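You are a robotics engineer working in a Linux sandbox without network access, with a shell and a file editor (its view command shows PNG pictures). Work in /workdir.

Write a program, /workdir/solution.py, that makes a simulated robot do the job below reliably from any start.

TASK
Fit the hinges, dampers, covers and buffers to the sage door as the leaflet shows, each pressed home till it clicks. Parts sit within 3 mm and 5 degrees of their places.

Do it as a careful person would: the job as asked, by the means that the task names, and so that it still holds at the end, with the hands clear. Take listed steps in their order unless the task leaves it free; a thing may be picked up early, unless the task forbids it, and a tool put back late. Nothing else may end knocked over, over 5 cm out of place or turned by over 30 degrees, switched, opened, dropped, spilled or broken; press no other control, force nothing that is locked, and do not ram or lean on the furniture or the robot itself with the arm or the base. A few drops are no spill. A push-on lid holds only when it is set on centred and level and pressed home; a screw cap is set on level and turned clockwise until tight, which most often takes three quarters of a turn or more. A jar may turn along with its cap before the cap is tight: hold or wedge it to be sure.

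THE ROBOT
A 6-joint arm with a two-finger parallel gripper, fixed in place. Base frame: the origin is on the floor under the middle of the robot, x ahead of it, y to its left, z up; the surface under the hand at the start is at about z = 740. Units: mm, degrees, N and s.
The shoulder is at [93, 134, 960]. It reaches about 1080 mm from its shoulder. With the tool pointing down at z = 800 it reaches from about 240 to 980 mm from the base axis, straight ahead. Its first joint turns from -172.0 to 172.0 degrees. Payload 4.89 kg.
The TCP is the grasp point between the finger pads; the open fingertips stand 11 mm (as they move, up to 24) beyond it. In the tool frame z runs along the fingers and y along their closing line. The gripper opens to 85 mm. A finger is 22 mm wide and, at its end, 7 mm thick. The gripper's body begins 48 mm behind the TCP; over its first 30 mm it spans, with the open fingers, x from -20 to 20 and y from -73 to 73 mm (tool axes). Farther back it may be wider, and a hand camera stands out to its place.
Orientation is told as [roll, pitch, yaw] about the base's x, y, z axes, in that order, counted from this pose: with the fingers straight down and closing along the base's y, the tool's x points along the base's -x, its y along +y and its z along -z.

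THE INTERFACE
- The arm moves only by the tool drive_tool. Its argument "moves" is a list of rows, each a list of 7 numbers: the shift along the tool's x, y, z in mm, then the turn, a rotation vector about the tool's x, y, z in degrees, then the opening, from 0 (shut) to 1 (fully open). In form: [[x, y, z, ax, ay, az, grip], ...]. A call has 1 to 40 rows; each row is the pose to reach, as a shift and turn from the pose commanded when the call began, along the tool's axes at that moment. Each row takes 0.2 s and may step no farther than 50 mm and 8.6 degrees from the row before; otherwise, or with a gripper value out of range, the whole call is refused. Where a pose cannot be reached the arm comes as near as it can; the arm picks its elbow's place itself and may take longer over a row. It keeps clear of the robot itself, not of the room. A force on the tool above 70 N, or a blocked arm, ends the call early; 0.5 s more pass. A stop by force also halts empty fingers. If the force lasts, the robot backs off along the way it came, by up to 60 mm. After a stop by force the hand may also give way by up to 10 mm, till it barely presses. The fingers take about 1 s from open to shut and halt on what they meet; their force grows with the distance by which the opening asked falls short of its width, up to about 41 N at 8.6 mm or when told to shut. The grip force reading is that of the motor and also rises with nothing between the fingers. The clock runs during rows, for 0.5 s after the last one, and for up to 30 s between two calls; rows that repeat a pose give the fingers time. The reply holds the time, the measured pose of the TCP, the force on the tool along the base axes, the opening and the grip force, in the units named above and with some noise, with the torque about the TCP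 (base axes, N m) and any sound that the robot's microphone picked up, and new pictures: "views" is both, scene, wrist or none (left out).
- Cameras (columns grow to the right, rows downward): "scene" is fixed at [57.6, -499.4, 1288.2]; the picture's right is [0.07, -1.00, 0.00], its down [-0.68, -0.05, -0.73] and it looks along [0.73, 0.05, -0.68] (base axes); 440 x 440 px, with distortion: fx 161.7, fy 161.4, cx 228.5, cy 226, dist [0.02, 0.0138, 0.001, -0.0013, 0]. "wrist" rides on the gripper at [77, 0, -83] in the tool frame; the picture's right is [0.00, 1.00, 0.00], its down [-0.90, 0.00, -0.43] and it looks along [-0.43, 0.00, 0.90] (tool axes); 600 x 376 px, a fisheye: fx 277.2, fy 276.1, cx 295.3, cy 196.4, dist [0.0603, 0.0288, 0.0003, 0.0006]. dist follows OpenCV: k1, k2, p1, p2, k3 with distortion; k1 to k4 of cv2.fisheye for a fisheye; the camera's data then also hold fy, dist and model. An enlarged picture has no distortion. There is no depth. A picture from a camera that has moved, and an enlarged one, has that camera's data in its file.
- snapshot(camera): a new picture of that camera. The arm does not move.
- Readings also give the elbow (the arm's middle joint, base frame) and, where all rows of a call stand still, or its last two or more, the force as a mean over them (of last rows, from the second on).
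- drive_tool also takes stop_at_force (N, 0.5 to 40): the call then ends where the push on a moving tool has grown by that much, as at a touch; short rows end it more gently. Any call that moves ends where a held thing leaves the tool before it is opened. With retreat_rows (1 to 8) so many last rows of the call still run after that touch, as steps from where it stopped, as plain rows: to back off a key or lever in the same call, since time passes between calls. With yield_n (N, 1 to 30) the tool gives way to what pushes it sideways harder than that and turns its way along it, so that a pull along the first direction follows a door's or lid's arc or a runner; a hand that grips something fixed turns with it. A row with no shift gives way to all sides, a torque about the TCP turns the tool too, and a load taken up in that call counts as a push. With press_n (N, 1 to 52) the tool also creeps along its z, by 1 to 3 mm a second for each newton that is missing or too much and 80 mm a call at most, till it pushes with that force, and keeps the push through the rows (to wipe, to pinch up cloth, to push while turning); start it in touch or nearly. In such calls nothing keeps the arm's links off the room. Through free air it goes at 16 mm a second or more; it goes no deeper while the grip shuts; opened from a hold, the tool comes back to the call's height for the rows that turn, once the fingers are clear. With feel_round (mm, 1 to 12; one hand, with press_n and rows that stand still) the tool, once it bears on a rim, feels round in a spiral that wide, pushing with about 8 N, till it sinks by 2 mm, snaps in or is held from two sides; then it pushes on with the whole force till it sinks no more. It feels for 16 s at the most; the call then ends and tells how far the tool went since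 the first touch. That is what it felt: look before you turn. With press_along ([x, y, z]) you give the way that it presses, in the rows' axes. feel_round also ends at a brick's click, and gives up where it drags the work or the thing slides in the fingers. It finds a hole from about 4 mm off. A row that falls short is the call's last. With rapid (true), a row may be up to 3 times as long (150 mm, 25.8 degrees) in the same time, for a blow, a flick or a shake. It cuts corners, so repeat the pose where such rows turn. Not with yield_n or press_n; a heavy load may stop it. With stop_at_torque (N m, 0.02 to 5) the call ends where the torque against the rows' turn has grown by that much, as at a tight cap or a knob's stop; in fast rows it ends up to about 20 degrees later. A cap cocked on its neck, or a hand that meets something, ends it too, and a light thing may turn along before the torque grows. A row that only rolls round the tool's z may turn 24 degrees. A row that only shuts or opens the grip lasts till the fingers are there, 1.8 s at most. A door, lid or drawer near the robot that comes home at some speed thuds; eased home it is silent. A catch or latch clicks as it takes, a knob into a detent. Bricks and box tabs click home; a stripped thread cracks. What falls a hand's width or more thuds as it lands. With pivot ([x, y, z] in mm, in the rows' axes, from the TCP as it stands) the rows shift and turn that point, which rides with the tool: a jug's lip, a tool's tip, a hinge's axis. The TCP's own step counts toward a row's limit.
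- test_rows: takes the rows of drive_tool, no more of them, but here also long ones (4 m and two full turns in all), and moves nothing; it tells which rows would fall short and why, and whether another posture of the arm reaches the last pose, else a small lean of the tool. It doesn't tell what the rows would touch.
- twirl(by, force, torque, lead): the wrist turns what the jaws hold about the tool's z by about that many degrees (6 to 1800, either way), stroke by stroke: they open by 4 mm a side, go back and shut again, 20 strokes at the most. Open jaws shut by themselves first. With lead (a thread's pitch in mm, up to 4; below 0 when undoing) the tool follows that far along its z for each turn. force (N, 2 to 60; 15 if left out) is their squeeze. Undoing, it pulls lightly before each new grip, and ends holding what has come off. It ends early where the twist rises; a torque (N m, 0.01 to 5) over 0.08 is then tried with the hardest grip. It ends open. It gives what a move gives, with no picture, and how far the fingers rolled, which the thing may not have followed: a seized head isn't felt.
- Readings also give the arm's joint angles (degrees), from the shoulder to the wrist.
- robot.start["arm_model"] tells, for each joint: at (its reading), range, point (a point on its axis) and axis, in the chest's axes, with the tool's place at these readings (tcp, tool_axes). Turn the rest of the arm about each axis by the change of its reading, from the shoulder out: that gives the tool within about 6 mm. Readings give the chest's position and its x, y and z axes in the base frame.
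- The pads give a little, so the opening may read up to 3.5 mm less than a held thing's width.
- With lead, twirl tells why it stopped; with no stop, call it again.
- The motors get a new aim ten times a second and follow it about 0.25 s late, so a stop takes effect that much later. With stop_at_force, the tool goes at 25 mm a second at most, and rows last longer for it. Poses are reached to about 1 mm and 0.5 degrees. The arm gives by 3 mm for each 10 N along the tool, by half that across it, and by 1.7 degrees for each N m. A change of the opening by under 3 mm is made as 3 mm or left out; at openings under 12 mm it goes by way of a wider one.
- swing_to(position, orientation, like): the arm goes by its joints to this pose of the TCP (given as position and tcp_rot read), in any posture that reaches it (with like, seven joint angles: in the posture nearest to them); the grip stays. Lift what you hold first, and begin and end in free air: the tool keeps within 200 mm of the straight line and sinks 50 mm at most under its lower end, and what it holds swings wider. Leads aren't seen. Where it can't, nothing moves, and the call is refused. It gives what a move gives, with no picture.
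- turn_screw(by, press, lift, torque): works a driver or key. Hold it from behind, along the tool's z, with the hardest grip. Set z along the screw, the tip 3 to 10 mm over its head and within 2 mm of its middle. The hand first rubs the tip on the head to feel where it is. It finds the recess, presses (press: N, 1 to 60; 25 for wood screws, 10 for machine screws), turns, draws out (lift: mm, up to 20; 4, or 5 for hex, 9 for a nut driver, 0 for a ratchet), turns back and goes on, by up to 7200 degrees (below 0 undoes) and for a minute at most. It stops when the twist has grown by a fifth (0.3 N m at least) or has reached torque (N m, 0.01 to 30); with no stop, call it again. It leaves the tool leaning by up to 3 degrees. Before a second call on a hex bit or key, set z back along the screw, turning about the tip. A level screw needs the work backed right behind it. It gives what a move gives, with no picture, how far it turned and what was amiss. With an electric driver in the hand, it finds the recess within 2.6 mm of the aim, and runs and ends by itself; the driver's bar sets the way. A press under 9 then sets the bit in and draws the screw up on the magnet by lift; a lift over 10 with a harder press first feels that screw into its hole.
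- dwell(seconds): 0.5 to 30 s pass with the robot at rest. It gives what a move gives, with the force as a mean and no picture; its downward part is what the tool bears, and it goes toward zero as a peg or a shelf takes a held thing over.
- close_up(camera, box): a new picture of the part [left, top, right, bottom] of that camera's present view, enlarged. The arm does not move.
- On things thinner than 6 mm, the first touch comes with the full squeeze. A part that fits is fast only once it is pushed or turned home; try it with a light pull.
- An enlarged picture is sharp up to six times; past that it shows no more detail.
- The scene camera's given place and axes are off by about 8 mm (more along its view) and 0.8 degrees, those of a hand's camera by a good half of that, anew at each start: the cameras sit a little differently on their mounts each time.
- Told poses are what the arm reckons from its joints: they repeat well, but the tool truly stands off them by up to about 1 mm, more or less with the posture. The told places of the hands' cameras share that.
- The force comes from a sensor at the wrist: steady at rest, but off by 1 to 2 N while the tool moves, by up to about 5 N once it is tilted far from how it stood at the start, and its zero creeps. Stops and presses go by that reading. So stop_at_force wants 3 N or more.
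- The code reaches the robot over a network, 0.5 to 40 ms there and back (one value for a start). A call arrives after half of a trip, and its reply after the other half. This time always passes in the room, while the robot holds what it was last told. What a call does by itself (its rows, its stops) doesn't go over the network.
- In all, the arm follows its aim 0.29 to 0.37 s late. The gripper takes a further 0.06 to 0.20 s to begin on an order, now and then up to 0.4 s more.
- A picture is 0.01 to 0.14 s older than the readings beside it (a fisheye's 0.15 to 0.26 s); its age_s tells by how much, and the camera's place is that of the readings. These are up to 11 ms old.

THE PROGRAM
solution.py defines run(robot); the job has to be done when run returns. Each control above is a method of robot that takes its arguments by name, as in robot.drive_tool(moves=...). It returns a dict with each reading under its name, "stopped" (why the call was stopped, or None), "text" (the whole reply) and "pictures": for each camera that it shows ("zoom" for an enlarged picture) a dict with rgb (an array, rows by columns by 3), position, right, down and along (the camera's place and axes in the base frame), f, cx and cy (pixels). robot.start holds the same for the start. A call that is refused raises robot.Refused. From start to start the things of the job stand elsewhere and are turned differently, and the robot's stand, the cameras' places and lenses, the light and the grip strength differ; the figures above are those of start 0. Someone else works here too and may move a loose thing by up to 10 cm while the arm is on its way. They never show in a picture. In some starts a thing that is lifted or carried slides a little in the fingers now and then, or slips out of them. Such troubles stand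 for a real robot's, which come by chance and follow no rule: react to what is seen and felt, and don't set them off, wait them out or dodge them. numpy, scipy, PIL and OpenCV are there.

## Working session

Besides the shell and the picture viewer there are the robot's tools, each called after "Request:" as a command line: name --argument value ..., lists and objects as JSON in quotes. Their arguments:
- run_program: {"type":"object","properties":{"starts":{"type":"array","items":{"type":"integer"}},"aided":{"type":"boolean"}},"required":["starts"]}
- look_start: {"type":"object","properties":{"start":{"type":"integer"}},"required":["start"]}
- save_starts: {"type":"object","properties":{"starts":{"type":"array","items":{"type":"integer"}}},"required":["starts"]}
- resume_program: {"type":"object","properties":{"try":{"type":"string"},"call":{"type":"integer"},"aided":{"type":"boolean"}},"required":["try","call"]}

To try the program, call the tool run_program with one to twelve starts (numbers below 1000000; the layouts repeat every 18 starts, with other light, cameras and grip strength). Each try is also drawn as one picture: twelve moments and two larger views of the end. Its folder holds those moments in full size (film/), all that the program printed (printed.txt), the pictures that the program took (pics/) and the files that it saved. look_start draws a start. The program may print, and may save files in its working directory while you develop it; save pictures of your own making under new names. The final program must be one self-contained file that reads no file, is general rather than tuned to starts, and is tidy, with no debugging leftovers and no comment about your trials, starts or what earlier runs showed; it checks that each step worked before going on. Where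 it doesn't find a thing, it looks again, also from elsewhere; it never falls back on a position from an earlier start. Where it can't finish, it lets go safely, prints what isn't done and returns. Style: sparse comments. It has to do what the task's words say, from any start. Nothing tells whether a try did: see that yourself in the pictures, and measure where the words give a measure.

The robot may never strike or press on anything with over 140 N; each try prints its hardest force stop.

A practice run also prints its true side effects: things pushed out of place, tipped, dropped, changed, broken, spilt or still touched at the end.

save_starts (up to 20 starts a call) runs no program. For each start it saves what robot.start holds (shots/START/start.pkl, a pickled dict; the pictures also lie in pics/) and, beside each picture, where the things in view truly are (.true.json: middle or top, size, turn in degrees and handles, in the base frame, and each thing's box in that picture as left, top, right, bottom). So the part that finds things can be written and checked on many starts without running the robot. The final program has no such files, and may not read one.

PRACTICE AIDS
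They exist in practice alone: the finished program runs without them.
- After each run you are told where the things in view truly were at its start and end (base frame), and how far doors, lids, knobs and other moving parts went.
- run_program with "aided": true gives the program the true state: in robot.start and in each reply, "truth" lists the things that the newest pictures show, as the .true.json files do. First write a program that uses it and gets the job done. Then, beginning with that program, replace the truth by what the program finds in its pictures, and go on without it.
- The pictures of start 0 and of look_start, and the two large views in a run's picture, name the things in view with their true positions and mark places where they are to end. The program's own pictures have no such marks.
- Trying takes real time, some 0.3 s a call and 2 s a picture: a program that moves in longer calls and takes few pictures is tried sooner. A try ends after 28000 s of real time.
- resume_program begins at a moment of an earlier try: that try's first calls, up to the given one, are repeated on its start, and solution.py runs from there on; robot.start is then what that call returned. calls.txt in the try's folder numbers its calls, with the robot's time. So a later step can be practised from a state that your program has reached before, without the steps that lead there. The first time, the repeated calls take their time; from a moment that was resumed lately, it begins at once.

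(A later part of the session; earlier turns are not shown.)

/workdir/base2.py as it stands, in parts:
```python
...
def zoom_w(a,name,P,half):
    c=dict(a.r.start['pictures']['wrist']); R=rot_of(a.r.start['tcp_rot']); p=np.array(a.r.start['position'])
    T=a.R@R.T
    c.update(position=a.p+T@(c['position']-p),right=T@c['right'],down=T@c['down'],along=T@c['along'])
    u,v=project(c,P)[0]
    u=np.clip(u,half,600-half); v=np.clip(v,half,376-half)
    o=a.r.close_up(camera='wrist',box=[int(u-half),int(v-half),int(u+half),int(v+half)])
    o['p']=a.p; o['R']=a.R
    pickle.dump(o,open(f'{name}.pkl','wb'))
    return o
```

View /workdir/view/a.png

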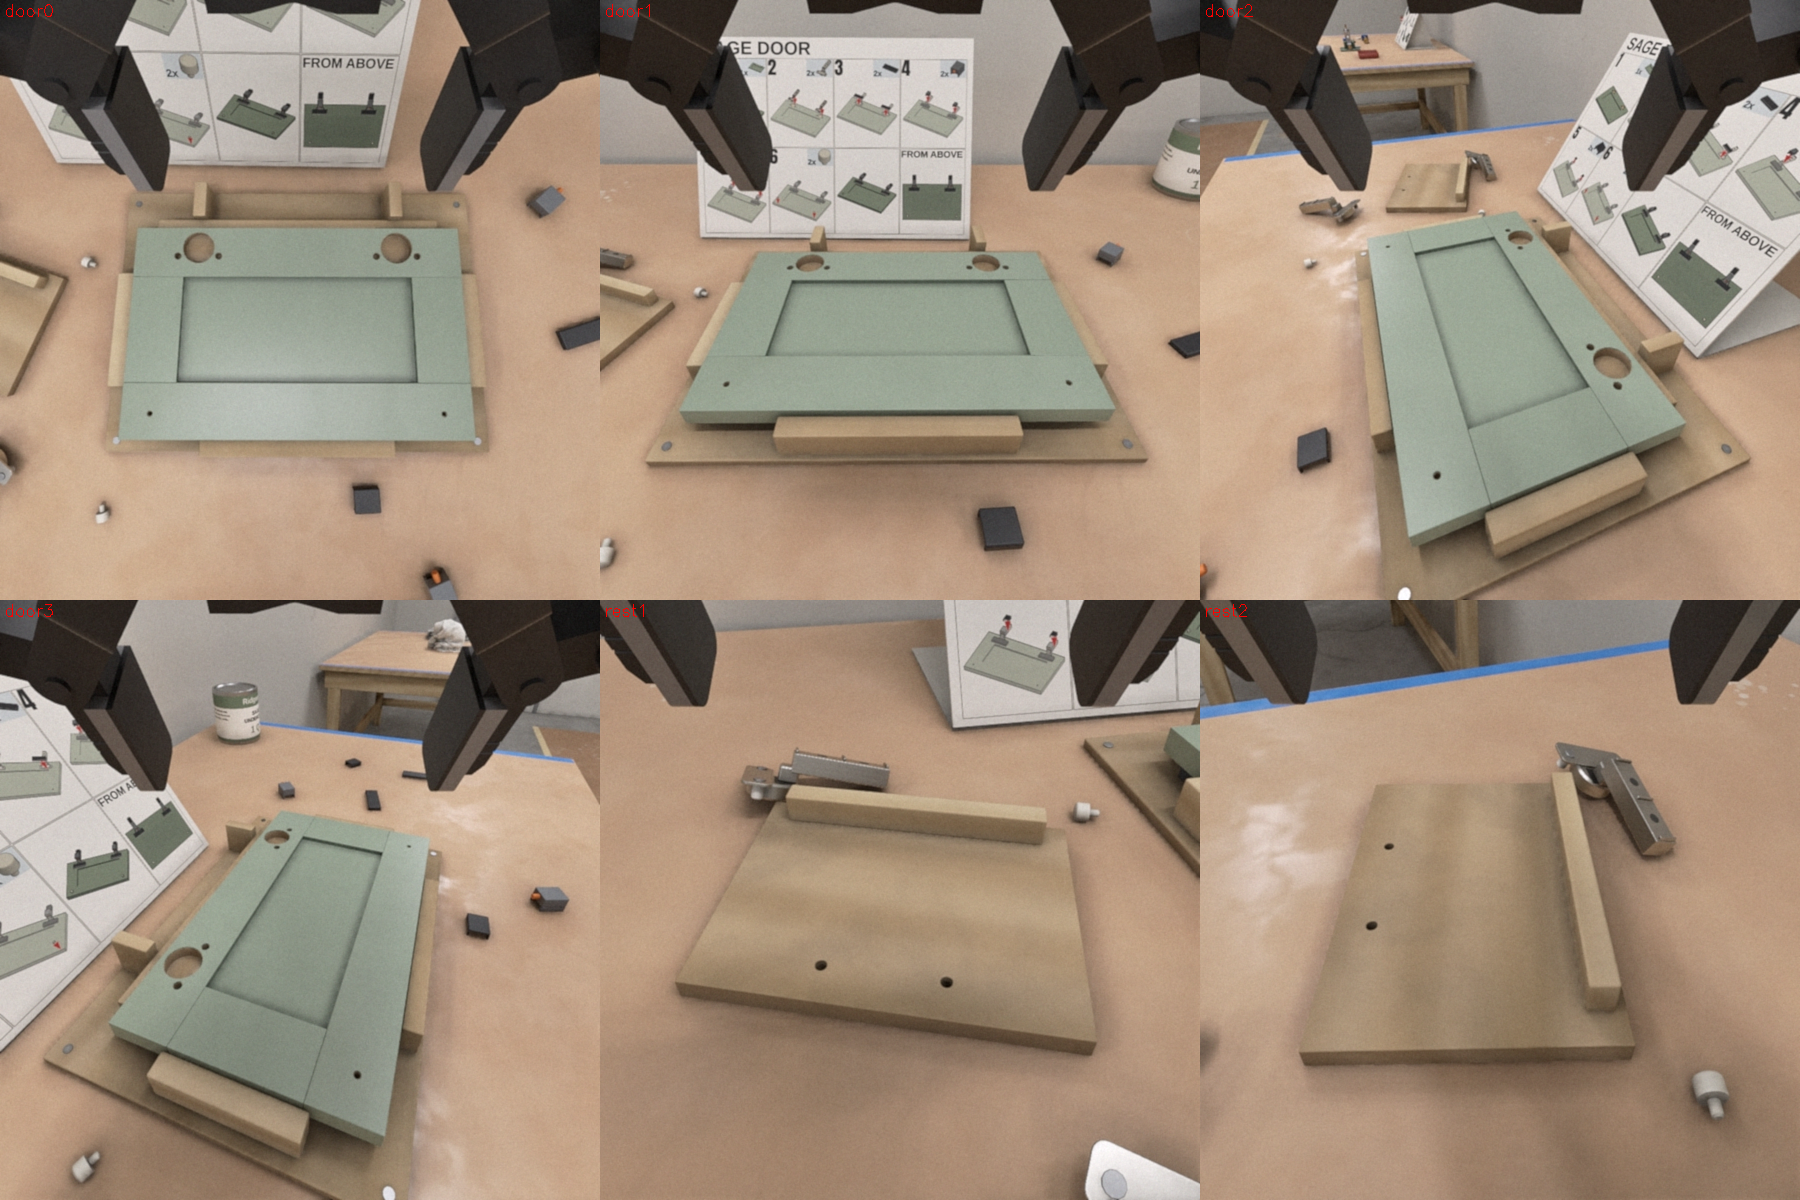

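View /workdir/view/b.png

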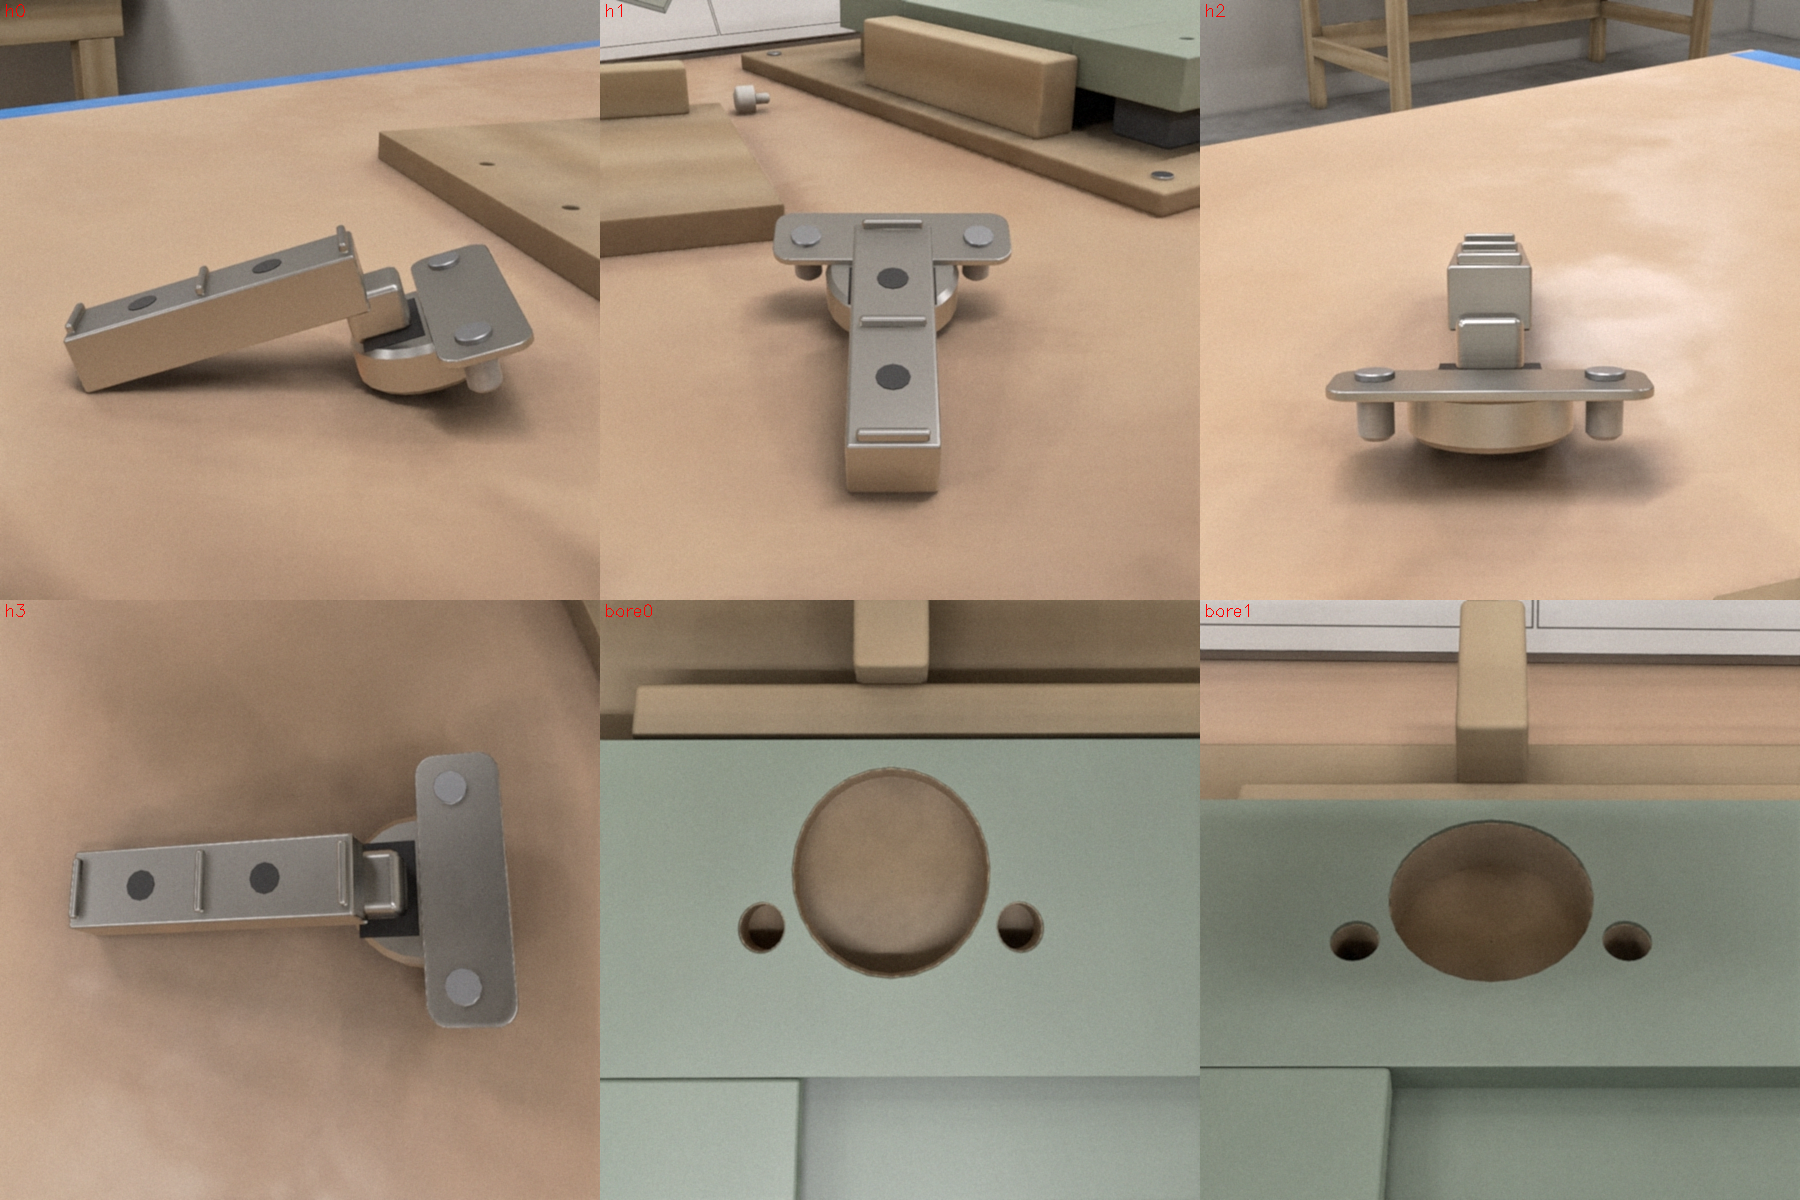

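View /workdir/view/c.png

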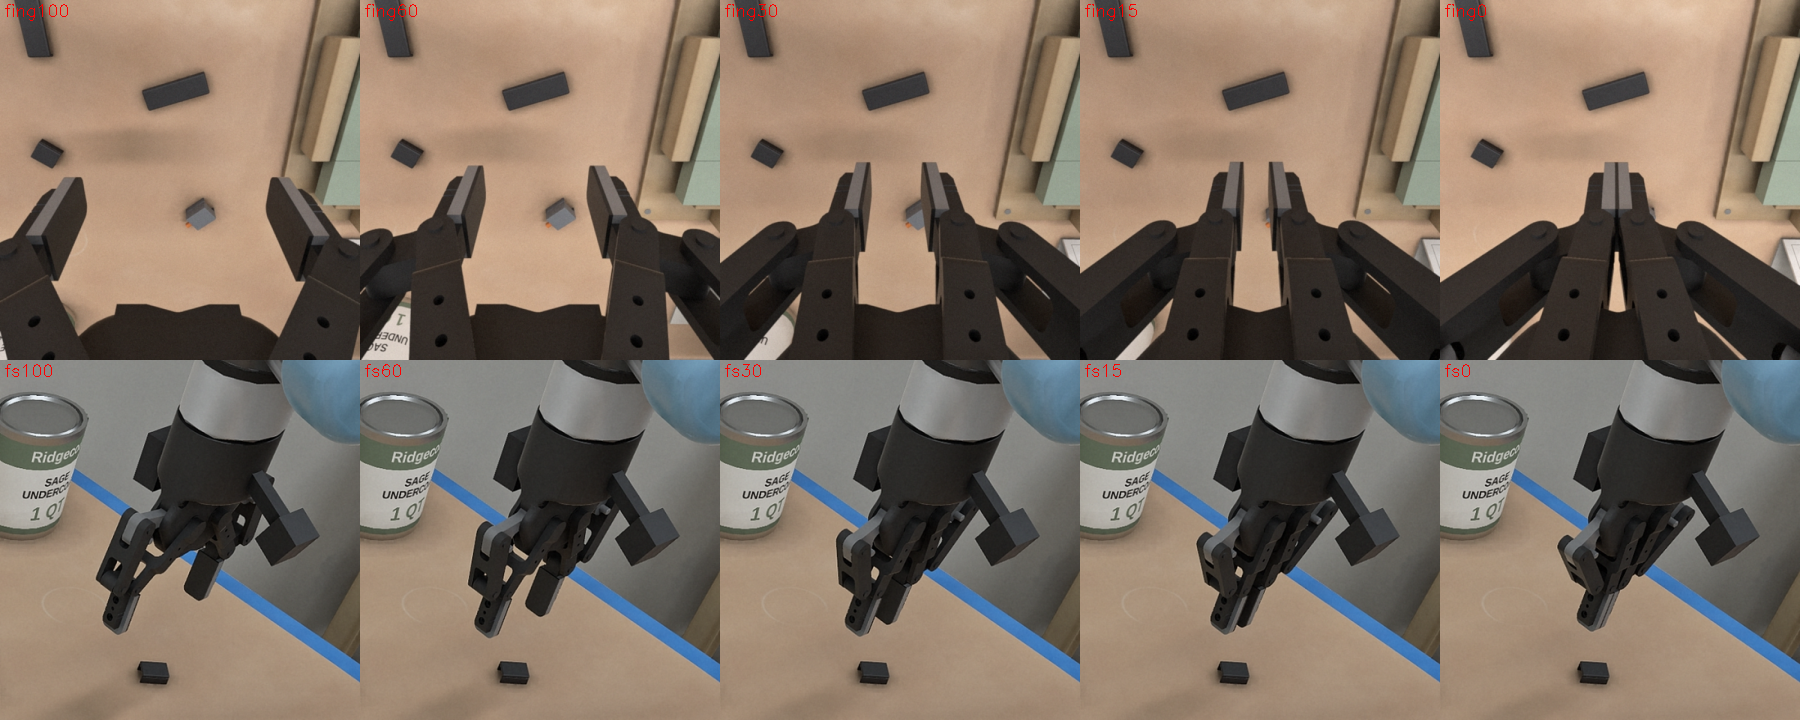

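```bash
cd /workdir; mkdir -p src
cat > src/a_geom.py <<'E'
import numpy as np
import cv2
from scipy.spatial.transform import Rotation

EX, EY, EZ = np.eye(3)


# ---------------------------------------------------------------- frames

def pose(p=(0, 0, 0), R=None):
    T = np.eye(4)
    T[:3, 3] = p
    if R is not None:
        T[:3, :3] = R
    return T


def shift(x, y, z):
    return pose((x, y, z))


def spin(vector):
    return cv2.Rodrigues(np.radians(np.asarray(vector, float)))[0]


def turn(axis, degrees):
    return pose(R=spin(axis * degrees))


def nudge(x):
    return pose(x[:3], spin(x[3:6]))


def twist(T):
    """The shift and the rotation vector (degrees) of a pose."""
    return np.r_[T[:3, 3], Rotation.from_matrix(T[:3, :3]).as_rotvec(degrees=True)]


def inv(T):
    return pose(-T[:3, :3].T @ T[:3, 3], T[:3, :3].T)


def apply(T, points):
    return np.asarray(points, float) @ T[:3, :3].T + T[:3, 3]


def unit(v):
    v = np.asarray(v, float)
    return v / (np.linalg.norm(v, axis=-1, keepdims=True) + 1e-12)


def norm(v):
    return float(np.linalg.norm(v))


def heading(v):
    return float(np.degrees(np.arctan2(v[1], v[0])))


def flat(x, y, z, yaw):
    return shift(x, y, z) @ turn(EZ, yaw)


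def angle(a, b):
    return float(np.degrees(np.arccos(np.clip(unit(a) @ unit(b), -1, 1))))


E
cat > src/b_shape.py <<'E'
# ---------------------------------------------------------------- shapes

class Prism:
    """A convex prism with rounded edges, and sample points along those edges.

    tone is -1 for a body darker than what lies round it, 1 for a lighter one, 0 if unknown.
    """

    def __init__(self, outline, z0, z1, r=0.0, at=None, tone=0, weight=1.0, crease=0.0, gap=1.5):
        at = np.eye(4) if at is None else at
        a = np.asarray(outline, float)
        b = np.roll(a, -1, 0)
        along = np.c_[unit(b - a), np.zeros(len(a))]
        out = np.cross(along, EZ)
        z0, z1 = z0 + r, z1 - r
        rows = []
        for i in range(len(a)):
            n = max(1, round(norm(b[i] - a[i]) / gap))
            for s in (np.arange(n) + 0.5) / n:
                xy = a[i] + s * (b[i] - a[i])
                rows.append([*xy, z1, *along[i], *out[i], *EZ, crease])
                if z1 - z0 + 2 * r > 0.3:
                    rows.append([*xy, z0, *along[i], *out[i], *-EZ, crease])
            n = int((z1 - z0) / gap)
            sharp = out[i] @ out[i - 1] < 0.5
            for s in (np.arange(n) + 0.5) / max(n, 1):
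                rows.append([*a[i], z0 + s * (z1 - z0), *EZ, *out[i], *out[i - 1], crease * sharp])
        rows = np.array(rows)
        R = at[:3, :3]
        self.table = np.c_[apply(at, rows[:, :3]), rows[:, 3:6] @ R.T, rows[:, 6:9] @ R.T, rows[:, 9:12] @ R.T,
                           rows[:, 12], np.tile([r, tone, weight], (len(rows), 1))]
        self.normals = np.vstack([out, EZ, -EZ]) @ R.T
        self.offsets = np.r_[(out[:, :2] * a).sum(1), z1, -z0] + r + self.normals @ at[:3, 3]
        self.corners = apply(at, np.vstack([np.c_[a + r * unit(out + np.roll(out, 1, 0))[:, :2], np.full(len(a), z)]
                                            for z in (z0 - r, z1 + r)]))
        self.solid = z1 - z0 + 2 * r > 0.3

    def span(self, eye, points, grow):
        """Where the rays from eye through points enter and leave, as shares of their length."""
        rate = (points - eye) @ self.normals.T
        room = self.offsets + grow - self.normals @ eye
        with np.errstate(divide="ignore", invalid="ignore"):
            t = room / rate
        return np.where(rate < 0, t, -np.inf).max(1), np.where(rate >= 0, t, np.inf).min(1)


def box(x0, x1, y0, y1, z0, z1, r=0.0, **kw):
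    return Prism([(x0 + r, y0 + r), (x1 - r, y0 + r), (x1 - r, y1 - r), (x0 + r, y1 - r)], z0, z1, r, **kw)


def cylinder(x, y, radius, z0, z1, r=0.0, sides=28, **kw):
    a = np.arange(sides) * 2 * np.pi / sides
    radius = (radius - r) / np.cos(np.pi / sides)
    return Prism(np.c_[x + radius * np.cos(a), y + radius * np.sin(a)], z0, z1, r, **kw)


def plate(x0, x1, y0, y1, z0, z1, corner, r=0.0, **kw):
    outline = []
    for k, (x, y) in enumerate([(x1 - corner, y1 - corner), (x0 + corner, y1 - corner),
                                (x0 + corner, y0 + corner), (x1 - corner, y0 + corner)]):
        a = np.radians(90 * k + np.linspace(0, 90, 5))
        outline += list(np.c_[x + (corner - r) * np.cos(a), y + (corner - r) * np.sin(a)])
    return Prism(outline, z0, z1, r, **kw)


class Shape:
    """A body made of prisms. Of a plain one, only the outer silhouette shows in a picture."""

    def __init__(self, prisms, plain=False):
        self.prisms, self.plain = prisms, plain
        self.table = np.vstack([p.table for p in prisms])
        self.owner = np.concatenate([np.full(len(p.table), i) for i, p in enumerate(prisms)])
        self.corners = np.vstack([p.corners for p in prisms])
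        self.middle = (self.corners.min(0) + self.corners.max(0)) / 2

    def hides(self, eye, points, grow):
        hidden = np.zeros(len(points), bool)
        for prism in self.prisms:
            near, far = prism.span(eye, points, grow)
            hidden |= (near < far) & (near < 1) & (far > 0)
        return hidden

    def edges(self, eye):
        """The edge points in sight from eye, with their outward directions, tones and weights."""
        t = self.table
        ray = unit(t[:, :3] - eye)
        front1, front2 = (ray * t[:, 6:9]).sum(1) < 0, (ray * t[:, 9:12]).sum(1) < 0
        rim = front1 != front2
        keep = (rim | (front1 & front2 & (t[:, 12] > 0))) & (t[:, 15] > 0)
        t, ray, rim, owner = t[keep], ray[keep], rim[keep], self.owner[keep]
        both = unit(t[:, 6:9] + t[:, 9:12])
        side = unit(np.cross(t[:, 3:6], ray))
        side *= np.where(rim, np.sign((side * both).sum(1)), np.sign((side * t[:, 6:9]).sum(1)))[:, None]
        points = t[:, :3] + t[:, 13:14] * np.where(rim[:, None], side, both)
        keep = np.ones(len(t), bool)
        for i, prism in enumerate(self.prisms):
            if prism.solid:
                near, far = prism.span(eye, points, 0.15 if self.plain else -0.05)
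                keep &= ~((near < far) & ((near < 1) | self.plain) & (owner != i))
        weight = t[:, 15] * np.where(rim, 1, t[:, 12])
        return points[keep], t[keep, 3:6], side[keep], t[keep, 14], weight[keep]


E
cat > src/d_view.py <<'E'
# ---------------------------------------------------------------- pictures

class View:
    """A picture with its camera. fix is the camera's true pose as seen from its told one."""

    def __init__(self, picture, fix=None):
        axes = np.c_[picture["right"], picture["down"], picture["along"]]
        self.told = pose(picture["position"], Rotation.from_matrix(axes).as_matrix())
        self.pose = self.told if fix is None else self.told @ fix
        self.rgb = np.asarray(picture["rgb"])
        self.f = np.array([picture["f"], picture.get("fy", picture["f"])], float)
        self.centre = np.array([picture["cx"], picture["cy"]], float)
        self.fisheye = picture.get("model") == "fisheye"
        self.dist = np.asarray(picture.get("dist", np.zeros(5)), float)
        self.size = np.array(self.rgb.shape[1::-1])
        self.blurred = {}

    def pixels(self, q):
        """Points in the camera's frame, as pixels."""
        q = np.atleast_2d(q)
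        k = self.dist
        if self.fisheye:
            r = np.hypot(q[:, 0], q[:, 1]) + 1e-9
            a = np.arctan2(r, q[:, 2])
            xy = q[:, :2] * (a * (1 + k[0] * a ** 2 + k[1] * a ** 4 + k[2] * a ** 6 + k[3] * a ** 8) / r)[:, None]
        else:
            xy = q[:, :2] / np.maximum(q[:, 2:], 1e-3)
            if k.any():
                x, y = xy.T
                r2 = x * x + y * y
                xy = xy * (1 + k[0] * r2 + k[1] * r2 ** 2 + k[4] * r2 ** 3)[:, None] + np.c_[
                    2 * k[2] * x * y + k[3] * (r2 + 2 * x * x), k[2] * (r2 + 2 * y * y) + 2 * k[3] * x * y]
        return xy * self.f + self.centre

    def project(self, points):
        return self.pixels(apply(inv(self.pose), points))

    def rays(self, uv):
        """The ways from the camera through the pixels of an enlarged picture."""
        xy = (np.atleast_2d(uv) - self.centre) / self.f
        return unit(np.c_[xy, np.ones(len(xy))]) @ self.pose[:3, :3].T

    def onto(self, uv, z):
        rays = self.rays(uv)
        return self.pose[:3, 3] + rays * ((z - self.pose[2, 3]) / rays[:, 2:])

    def inside(self, uv, margin=0):
        return np.all((uv >= margin) & (uv <= self.size - 1 - margin), axis=-1)

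    def tones(self, blur):
        """Lightness and two hues, on a scale that hardly depends on the light's strength."""
        if blur not in self.blurred:
            r, g, b = np.log(cv2.GaussianBlur(self.rgb.astype(np.float32), (0, 0), blur) + 40).transpose(2, 0, 1)
            self.blurred[blur] = np.dstack([(r + g + b) / 3, 1.5 * (r - b), 3 * (g - (r + b) / 2)])
        return self.blurred[blur]

    def plan(self, frame, x0, x1, y0, y1, step):
        """The picture laid out on the xy plane of a frame, and which of its cells are in view."""
        x, y = np.meshgrid(np.arange(x0, x1, step), np.arange(y0, y1, step))
        q = apply(inv(self.pose) @ frame, np.c_[x.ravel(), y.ravel(), np.zeros(x.size)])
        uv = self.pixels(q).astype(np.float32).reshape(*x.shape, 2)
        seen = self.inside(uv, 1) & (unit(q)[:, 2] > 0.45).reshape(x.shape)
        return cv2.remap(self.rgb, uv[..., 0], uv[..., 1], cv2.INTER_LINEAR), seen


def match_edges(view, shape, T, reach, screens=()):
    """Finds the picture's edges within reach (mm) of those of a shape at T in the camera's frame.

    screens are (shape, pose in the camera's frame) of what may stand in front of it.
    """
    points, along, side, tone, weight = shape.edges(inv(T)[:3, 3])
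    q = apply(T, points)
    uv = view.pixels(q)
    keep = view.inside(uv, 4)
    for other, at in screens:
        back = inv(at)
        keep &= ~other.hides(back[:3, 3], apply(back, q), 0.4)
    if keep.sum() < 6:
        return None
    points, along, side, tone, weight, q, uv = (v[keep] for v in (points, along, side, tone, weight, q, uv))
    tangent = unit(view.pixels(q + 0.1 * along @ T[:3, :3].T) - uv)
    normal = np.c_[-tangent[:, 1], tangent[:, 0]]
    normal *= np.sign(((view.pixels(q + 0.1 * side @ T[:3, :3].T) - uv) * normal).sum(1))[:, None]
    scale = view.f[0] / np.median(q[:, 2])
    n = int(max(3, reach * scale))
    blur = 1.0 if n < 9 else 1.6
    steps = np.arange(-n - 2, n + 3)
    image = view.tones(blur)
    profile = 0
    for off in (-3, -1.5, 0, 1.5, 3):
        at = (uv[:, None] + steps[None, :, None] * normal[:, None] + off * tangent[:, None]).astype(np.float32)
        profile = profile + cv2.remap(image, at[..., 0], at[..., 1], cv2.INTER_LINEAR, borderMode=cv2.BORDER_REPLICATE) / 5
    slope = (profile[:, 2:] - profile[:, :-2]) * (0.8 + blur)
    strength = np.linalg.norm(slope, axis=2) * np.where(slope[..., 0] * tone[:, None] > 0, 0.15, 1)
    left, mid, right = strength[:, :-2], strength[:, 1:-1], strength[:, 2:]
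    merit = np.sqrt(mid) * (mid >= left) * (mid >= right) * np.exp(-0.7 * (steps[2:-2] / n) ** 2)
    best = merit.argmax(1)
    rows = np.arange(len(best))
    a, b, c = left[rows, best], mid[rows, best], right[rows, best]
    found = steps[2:-2][best] + np.clip((c - a) / (2 * (2 * b - a - c) + 1e-9), -0.5, 0.5)
    sure = np.clip((b - 0.04) / 0.12, 0, 1) * (merit[rows, best] > 0)
    return dict(points=points, normal=normal, goal=((uv + found[:, None] * normal) * normal).sum(1),
                weight=weight, sure=sure, scale=scale, uv=uv, found=found)


def align(jobs, place, spread, reaches):
    """Fits a model to the edges in some pictures.

    jobs are (view, shape, screens); place(x) gives each shape's pose in its camera's frame; spread
    is how far each of the numbers x may stray from zero. Returns x and the share of edges that fit.
    """
    spread = np.asarray(spread, float)
    x = np.zeros(len(spread))
    for reach in reaches:
        found = [match_edges(view, shape, T, reach, screens) for (view, shape, screens), T in zip(jobs, place(x))]
        used = [m for m in found if m]
        if not used:
            return x, 0.0
        weight = np.concatenate([m["weight"] for m in used])
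        sure = np.concatenate([m["sure"] for m in used])

        def misses(x):
            return np.concatenate([((job[0].pixels(apply(T, m["points"])) * m["normal"]).sum(1) - m["goal"]) / m["scale"]
                                   for job, T, m in zip(jobs, place(x), found) if m])

        miss = misses(x)
        slope = np.array([(misses(x + 1e-3 * e) - miss) / 1e-3 for e in np.eye(len(x))]).T
        step = np.zeros(len(x))
        for width in np.maximum(reach * np.array([0.7, 0.45, 0.3, 0.2]), 0.12):
            w = weight * sure / (1 + ((miss + slope @ step) / width) ** 2) ** 2 / (0.35 + 0.3 * reach) ** 2
            step = -np.linalg.solve(slope.T @ (slope * w[:, None]) + np.diag(spread ** -2),
                                    slope.T @ (w * miss) + x * spread ** -2)
        x = x + step
    near = np.concatenate([np.full(len(m["sure"]), max(0.3, 1.2 / m["scale"])) for m in used])
    return x, float((weight * sure * (np.abs(misses(x)) < near)).sum() / weight.sum())


E
cat > dev.py <<'E'
import pickle,glob,json,time,sys,os
for _f in sorted(glob.glob('/workdir/src/*.py')): exec(compile(open(_f).read(),_f,'exec'))
np.set_printoptions(precision=2,suppress=True,linewidth=170)
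def load(f,fix=None):
    o=pickle.load(open(f,'rb')); v=View(list(o['pictures'].values())[0],fix); v.o=o; return v
def loadpng(f,fix=None):
    d=json.load(open(f[:-4]+'.json')); d['rgb']=cv2.imread(f)[...,::-1].copy(); return View(d,fix)
def overlay(view,items,up=1,crop=False):
    im=cv2.resize(view.rgb[...,::-1],None,fx=up,fy=up,interpolation=cv2.INTER_CUBIC); allp=[]
    for shape,T,screens in items:
        m=match_edges(view,shape,T,0.6,screens)
        if m is None: continue
        allp.append(m['uv'])
        for uv,f,s in zip(m['uv'],m['found'],m['sure']):
            good=s>.3 and abs(f)<max(1.2,.3*m['scale'])
            cv2.circle(im,tuple(np.round(((uv+.5)*up-.5)*16).astype(int)),14,(0,255,0) if good else (0,0,255),-1,cv2.LINE_AA,4)
    if crop and allp:
        p=np.vstack(allp)*up; c=(p.min(0)+p.max(0))/2; h=int((p.max(0)-p.min(0)).max()/2+15)
        im=cv2.getRectSubPix(im,(2*h,2*h),tuple(map(float,c)))
    return im
def grid(ims,cols,out,size=None,labels=None):
    if size: ims=[cv2.resize(i,(size,int(size*i.shape[0]/i.shape[1])),interpolation=cv2.INTER_AREA if i.shape[1]>size else cv2.INTER_CUBIC) for i in ims]
    h=max(i.shape[0] for i in ims); w=max(i.shape[1] for i in ims); rows=(len(ims)+cols-1)//cols
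    o=np.zeros((rows*h,cols*w,3),np.uint8)
    for k,i in enumerate(ims):
        o[k//cols*h:k//cols*h+i.shape[0],k%cols*w:k%cols*w+i.shape[1]]=i if i.ndim==3 else i[...,None]
        if labels: cv2.putText(o,str(labels[k]),(k%cols*w+4,k//cols*h+16),0,.5,(255,0,0),1,cv2.LINE_AA)
    cv2.imwrite(out,o)
E
cat > t1.py <<'E'
from dev import *
r='runs/007_start4/'
names=[f'bore{j}' for j in range(8)]+[f'hole{j}{k}' for j in range(3) for k in range(2)]+['door0','door1']
V=[load(r+n+'.pkl') for n in names]
for v in V[:6]:
    print(twist(inv(pose(v.o['p'],v.o['R']))@v.told))
# free positions of holes
door=flat(685,150,786,-90)
big=Shape([cylinder(0,0,17.75,-.01,0,tone=0,sides=64)]); mid=Shape([cylinder(0,0,4.2,-.01,0,tone=-1)]); sm=Shape([cylinder(0,0,2.7,-.01,0,tone=-1)])
H=[(big,(-115,87.5)),(mid,(-137.5,78)),(mid,(-92.5,78)),(big,(115,87.5)),(mid,(137.5,78)),(mid,(92.5,78)),(sm,(-150,-85)),(sm,(150,-85))]
v=V[-2]; im=overlay(v,[(s,inv(v.pose)@door@shift(*p,0),()) for s,p in H],2)
ims=[im]
for v in (V[0],V[1],V[10]): ims.append(overlay(v,[(s,inv(v.pose)@door@shift(*p,0),()) for s,p in H],2))
grid(ims,2,'view/a.png',700)
E
python3 t1.py
```

```text
[ 77.1   -0.35 -83.78 -19.92 -20.02  88.45]
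[ 76.38  -0.06 -83.99 -19.81 -19.98  88.44]
[ 76.54   0.08 -84.   -19.95 -19.94  88.46]
[ 76.28  -0.41 -83.67 -19.94 -20.03  88.41]
[ 76.82   0.24 -84.09 -20.04 -19.98  88.46]
[ 76.54  -0.24 -84.05 -20.05 -20.03  88.41]
```

View /workdir/view/a.png

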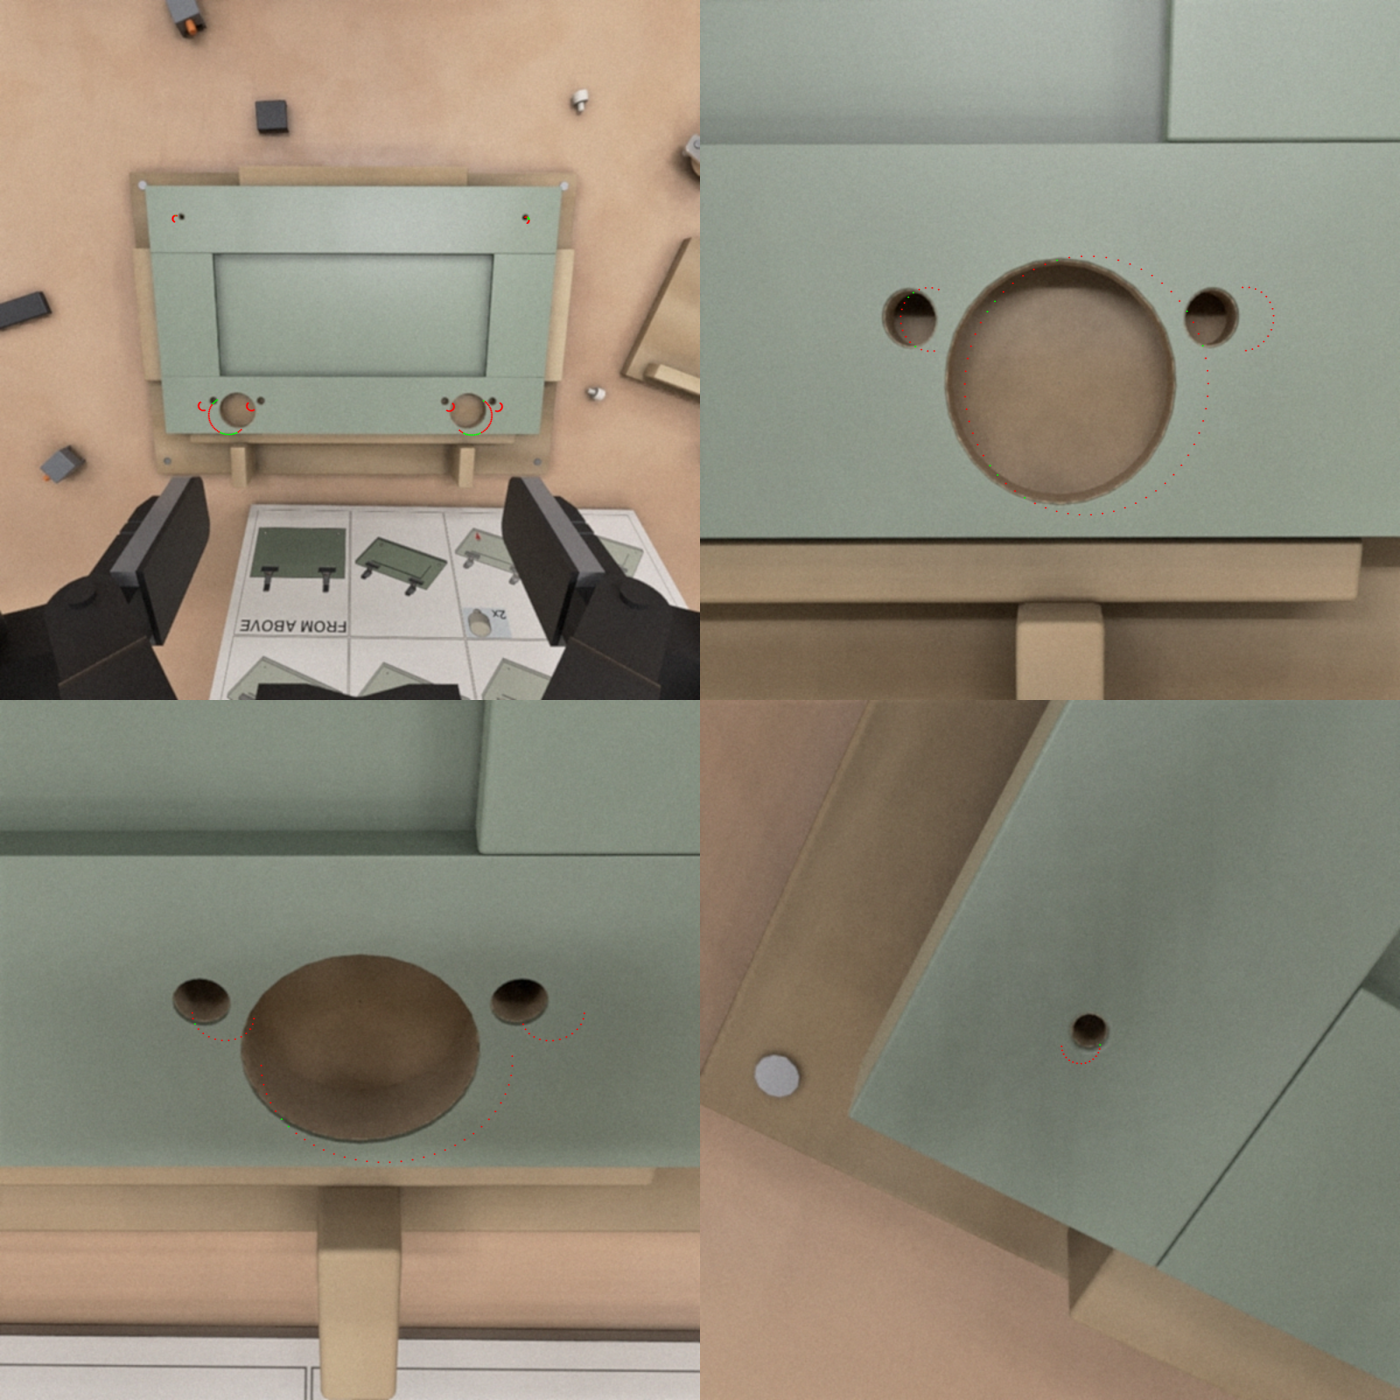

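```bash
cd /workdir; python3 - <<'E'
s=open('src/b_shape.py').read()
s=s.replace("""        z0, z1 = z0 + r, z1 - r
""","""        self.solid = z1 - z0 > 0.3
        z0, z1 = z0 + r, z1 - r
""").replace("""                rows.append([*xy, z1, *along[i], *out[i], *EZ, crease])
                if z1 - z0 + 2 * r > 0.3:
                    rows.append([*xy, z0, *along[i], *out[i], *-EZ, crease])
""","""                if self.solid:
                    rows.append([*xy, z1, *along[i], *out[i], *EZ, crease])
                    rows.append([*xy, z0, *along[i], *out[i], *-EZ, crease])
                else:
                    rows.append([*xy, z1, *along[i], *(0.01 * out[i] - EZ), *EZ, 0])
""").replace("""        self.solid = z1 - z0 + 2 * r > 0.3
""","")
open('src/b_shape.py','w').write(s)
E
cat > t1.py <<'E'
from dev import *
r='runs/007_start4/'
names=[f'bore{j}' for j in range(8)]+[f'hole{j}{k}' for j in range(3) for k in range(2)]+['door0','door1']
V=[load(r+n+'.pkl') for n in names]
door=flat(685,150,786,-90)
H=np.array([(-112,87.5),(-134.5,78),(-89.5,78),(112,87.5),(134.5,78),(89.5,78),(-150,-85),(150,-85)]); rad=[17.75,4.2,4.2,17.75,4.2,4.2,2.9,2.9]
fix=np.eye(4)
for it in range(3):
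    S=[Shape([cylinder(0,0,q,-.01,0,tone=0,sides=64 if q>10 else 28)]) for q in rad]
    jobs=[];idx=[]
    for i,v in enumerate(V):
        for k in range(8):
            if v.inside(v.project(apply(door,[*H[k],0])),20)[0] : jobs.append((v,S[k],())); idx.append(k)
    def place(x):
        F=fix@nudge(x[:6])
        return [inv(j[0].told@F)@door@shift(H[k,0]+x[7+2*k],H[k,1]+x[8+2*k],x[6])@np.diag([1+x[23+k]/rad[k],1+x[23+k]/rad[k],1,1]) for j,k in zip(jobs,idx)]
    x,sc=align(jobs,place,[5,5,5,1,1,1,3]+[3]*16+[1 if it else .01]*8,[4,3,2,1,.6] if it==0 else [1,.6,.4])
    for j,T,k in zip(jobs,place(x),idx):
        if it==2 and k in (0,3,6,7):
            y,s=align([j],lambda y:[T@shift(y[0],y[1],0)],[1,1],[.6,.4]); print(names[V.index(j[0])],k,y,round(s,2))
    fix=fix@nudge(x[:6]); door=door@shift(0,0,x[6]); H=H+x[7:23].reshape(-1,2); rad=rad+x[23:]
    print(sc,twist(fix),door[2,3],'\n',H.T,rad)
np.save('fix4.npy',fix)
E
time python3 t1.py
```

```text
0.6367628776633991 [-1.37  3.68 -9.79 -0.07 -0.06  0.05] 786.0616843209689 
 [[-109.99 -132.75  -87.25  109.86  134.17   87.16 -150.01  150.03]
 [  87.18   77.7    77.58   87.1    77.64   77.78  -86.12  -85.64]] [17.75  4.2   4.2  17.75  4.2   4.2   2.9   2.9 ]
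0.8065223426411988 [-1.27  2.99 -8.23 -0.2  -0.06 -0.01] 786.376861038505 
 [[-109.97 -132.49  -87.44  109.74  132.96   87.28 -149.97  149.89]
 [  87.13   77.54   77.64   87.16   77.48   77.55  -85.75  -85.28]] [17.52  3.91  3.98 17.44  3.58  3.91  2.55  2.58]
bore0 0 [0.06 0.6 ] 0.75
bore1 0 [ 0.17 -0.19] 1.0
bore2 0 [-0.04 -0.04] 1.0
bore3 0 [0.1 0. ] 1.0
bore4 0 [-0.01 -0.  ] 1.0
bore5 0 [-0.11  0.1 ] 1.0
bore6 0 [0.01 0.01] 1.0
bore7 0 [-0.59  0.02] 0.84
hole00 3 [-0.15 -0.01] 1.0
hole01 3 [ 0.15 -0.06] 1.0
hole10 7 [0.02 0.11] 0.89
hole11 7 [ 0.07 -0.01] 0.79
hole20 6 [-0.24  0.11] 0.71
hole21 6 [-0.01 -0.04] 0.71
door0 0 [-0.06 -0.14] 0.92
door0 3 [-0.   -0.05] 0.81
door0 6 [-0.02  0.1 ] 0.82
door0 7 [0.04 0.02] 0.82
door1 0 [ 0.24 -0.03] 0.64
door1 3 [0.5  0.01] 0.62
door1 6 [ 0.16 -0.25] 0.86
door1 7 [-0.04 -0.1 ] 0.96
0.8132911592980205 [-1.44  3.01 -8.13 -0.24 -0.   -0.06] 786.7166618429898 
 [[-110.   -132.48  -87.48  109.83  132.78   87.34 -149.98  149.87]
 [  87.1    77.53   77.64   87.17   77.54   77.55  -85.65  -85.27]] [17.49  3.94  3.98 17.41  3.68  3.91  2.5   2.55]
real	0m2.695s
user	0m3.560s
sys	0m0.261s
```

```bash
cd /workdir; cat > fitprim.py <<'E'
from dev import *
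def fitprims(views,T0,prims,free,reaches=(3,2,1,.6,.4),plain=False,viewshift=.15,posespread=(4,4,4,4,4,4),only_pose=False):
    """prims: list of dict(kind,args,kw); free: {name:(list of (prim idx,arg idx,sign))}"""
    def build(vals):
        return Shape([ {'box':box,'cyl':cylinder,'plate':plate}[k](*[ (eval(a,{},vals) if isinstance(a,str) else a) for a in args],**{q:(eval(w,globals(),vals) if isinstance(w,str) else w) for q,w in kw.items()}) for k,args,kw in prims],plain)
    vals=dict(free); names=list(free); T=T0.copy(); vs=np.zeros((len(views),3))
    for it,reach in enumerate(reaches):
        S=build(vals); Js=[];ms=[];ws=[]
        Sd=[build({**vals,n:vals[n]+.01}) for n in names]
        for i,v in enumerate(views):
            C=shift(*vs[i])@inv(v.pose)@T
            m=match_edges(v,S,C,reach,())
            if m is None: continue
            f=lambda P,C=C:((v.pixels(apply(C,P))*m['normal']).sum(1)-m['goal'])/m['scale']
            r0=f(m['points']); J=np.zeros((len(r0),6+len(names)+3*len(views)))
            for k in range(6): J[:,k]=(f(apply(nudge(np.eye(6)[k]*.01),m['points']))-r0)/.01
            if it>=2 and not only_pose:
              for k,s in enumerate(Sd):
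                P=s.edges(inv(C)[:3,3])[0]; d=np.linalg.norm(m['points'][:,None]-P[None],axis=2); j=d.argmin(1); ok=d.min(1)<.03
                J[:,6+k]=np.where(ok,(f(P[j])-r0)/.01,0)
            for k in range(3): J[:,6+len(names)+3*i+k]=(f(m['points'],shift(*np.eye(3)[k]*.01)@C)-r0)/.01
            Js.append(J);ms.append(r0);ws.append(m['weight']*m['sure'])
        J=np.vstack(Js);r0=np.concatenate(ms);w0=np.concatenate(ws); st=np.zeros(J.shape[1])
        sp=np.r_[posespread,[.7]*len(names),[viewshift]*(3*len(views))]; x0=np.r_[np.zeros(6+len(names)),vs.ravel()]
        for wd in np.maximum(reach*np.array([.7,.45,.3,.2]),.12):
            w=w0/(1+((r0+J@st)/wd)**2)**2/.3**2
            st=-np.linalg.solve(J.T@(J*w[:,None])+np.diag(sp**-2),J.T@(w*r0)+x0*sp**-2)
        T=T@nudge(st[:6]); vs+=st[6+len(names):].reshape(-1,3)
        for k,n in enumerate(names): vals[n]+=st[6+k]
    S=build(vals)
    print('inl',(w0*(abs(r0+J@st)<.25)).sum()/len(w0),{k:round(v,2) for k,v in vals.items()}); print(twist(T)); print('vs',np.abs(vs).max())
    return T,[overlay(v,[(S,shift(*vs[i])@inv(v.pose)@T,())],2,True) for i,v in enumerate(views)],vals
E
cat > t2.py <<'E'
from fitprim import *
fix=np.load('fix4.npy')
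V=[load(f'runs/007_start4/h{j}.pkl',fix) for j in range(5)]+[load(f'runs/005_start4/h{j}.pkl',fix) for j in range(5)]
T=flat(516,499,753.5,54)@turn(EX,-17)@shift(0,-30.5,-6.5)
prims=[('plate',(-31,31,'fy0','fy1','fz0','fz1','fc'),dict(r=.3,crease=.3)),
('cyl',(22.5,-9.5,'hr','fz1','hz'),dict(r=.2,crease=.5)),('cyl',(-22.5,-9.5,'hr','fz1','hz'),dict(r=.2,crease=.5)),
('cyl',(22.5,-9.5,'dr','dz',0),dict(r=.5)),('cyl',(-22.5,-9.5,'dr','dz',0),dict(r=.5)),
('cyl',(0,0,'cr','cz0','cz1'),dict(r=.8,sides=48)),
('box',('-aw','aw','ay0','ay1','az0','az1'),dict(r=.5,crease=.3)),
('box',('-kw','kw','ky0',17,0,'kz'),dict(r=1.2)),
('box',('-mw','mw',0,'my',0,'mz'),dict(tone=-1)),
('cyl',(0,'d1','dotr','az1','az1+.1'),dict(tone=-1,weight=2)),('cyl',(0,'d2','dotr','az1','az1+.1'),dict(tone=-1,weight=2)),
]+[('box',('-rw','rw',f'{r}-rt',f'{r}+rt','az1','rz'),dict(r=.6,weight=.5)) for r in ('r1','r2','r3')]
free=dict(fy0=-19,fy1=0,fz0=0,fz1=2,fc=5,hr=3.7,hz=2.8,dr=3.6,dz=-9,cr=17.2,cz0=-11.5,cz1=0,aw=9,ay0=14,ay1=80,az0=8.5,az1=22.5,kw=6.5,ky0=4,kz=12,mw=11,my=14,mz=.2,d1=33,d2=63,dotr=3.5,rw=7,rt=.8,rz=24.5,r1=16,r2=48,r3=78.5)
T,ims,vals=fitprims(V,T,prims,free,(3,2,2,1.5,1.5,1,1,.6,.6,.4,.4))
grid([ims[k] for k in (0,1,2,3,7,9)],3,'view/a.png',620)
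E
time python3 t2.py
```

```text
inl 0.7501453344701695 {'fy0': np.float64(-20.98), 'fy1': np.float64(-1.11), 'fz0': np.float64(1.57), 'fz1': np.float64(1.98), 'fc': np.float64(4.88), 'hr': np.float64(3.88), 'hz': np.float64(3.51), 'dr': np.float64(3.59), 'dz': np.float64(-9.54), 'cr': np.float64(17.19), 'cz0': np.float64(-10.38), 'cz1': np.float64(-0.93), 'aw': np.float64(8.82), 'ay0': np.float64(11.62), 'ay1': np.float64(77.94), 'az0': np.float64(7.99), 'az1': np.float64(22.01), 'kw': np.float64(6.27), 'ky0': np.float64(2.05), 'kz': np.float64(11.75), 'mw': np.float64(10.94), 'my': np.float64(13.87), 'mz': np.float64(0.24), 'd1': np.float64(30.0), 'd2': np.float64(60.03), 'dotr': np.float64(3.37), 'rw': np.float64(7.63), 'rt': np.float64(0.36), 'rz': np.float64(23.93), 'r1': np.float64(12.74), 'r2': np.float64(45.67), 'r3': np.float64(76.7)}
[539.29 481.7  756.21 -15.99  -8.21  53.96]
vs 0.23463050435356167
real	1m4.920s
user	1m4.811s
sys	0m1.311s
```

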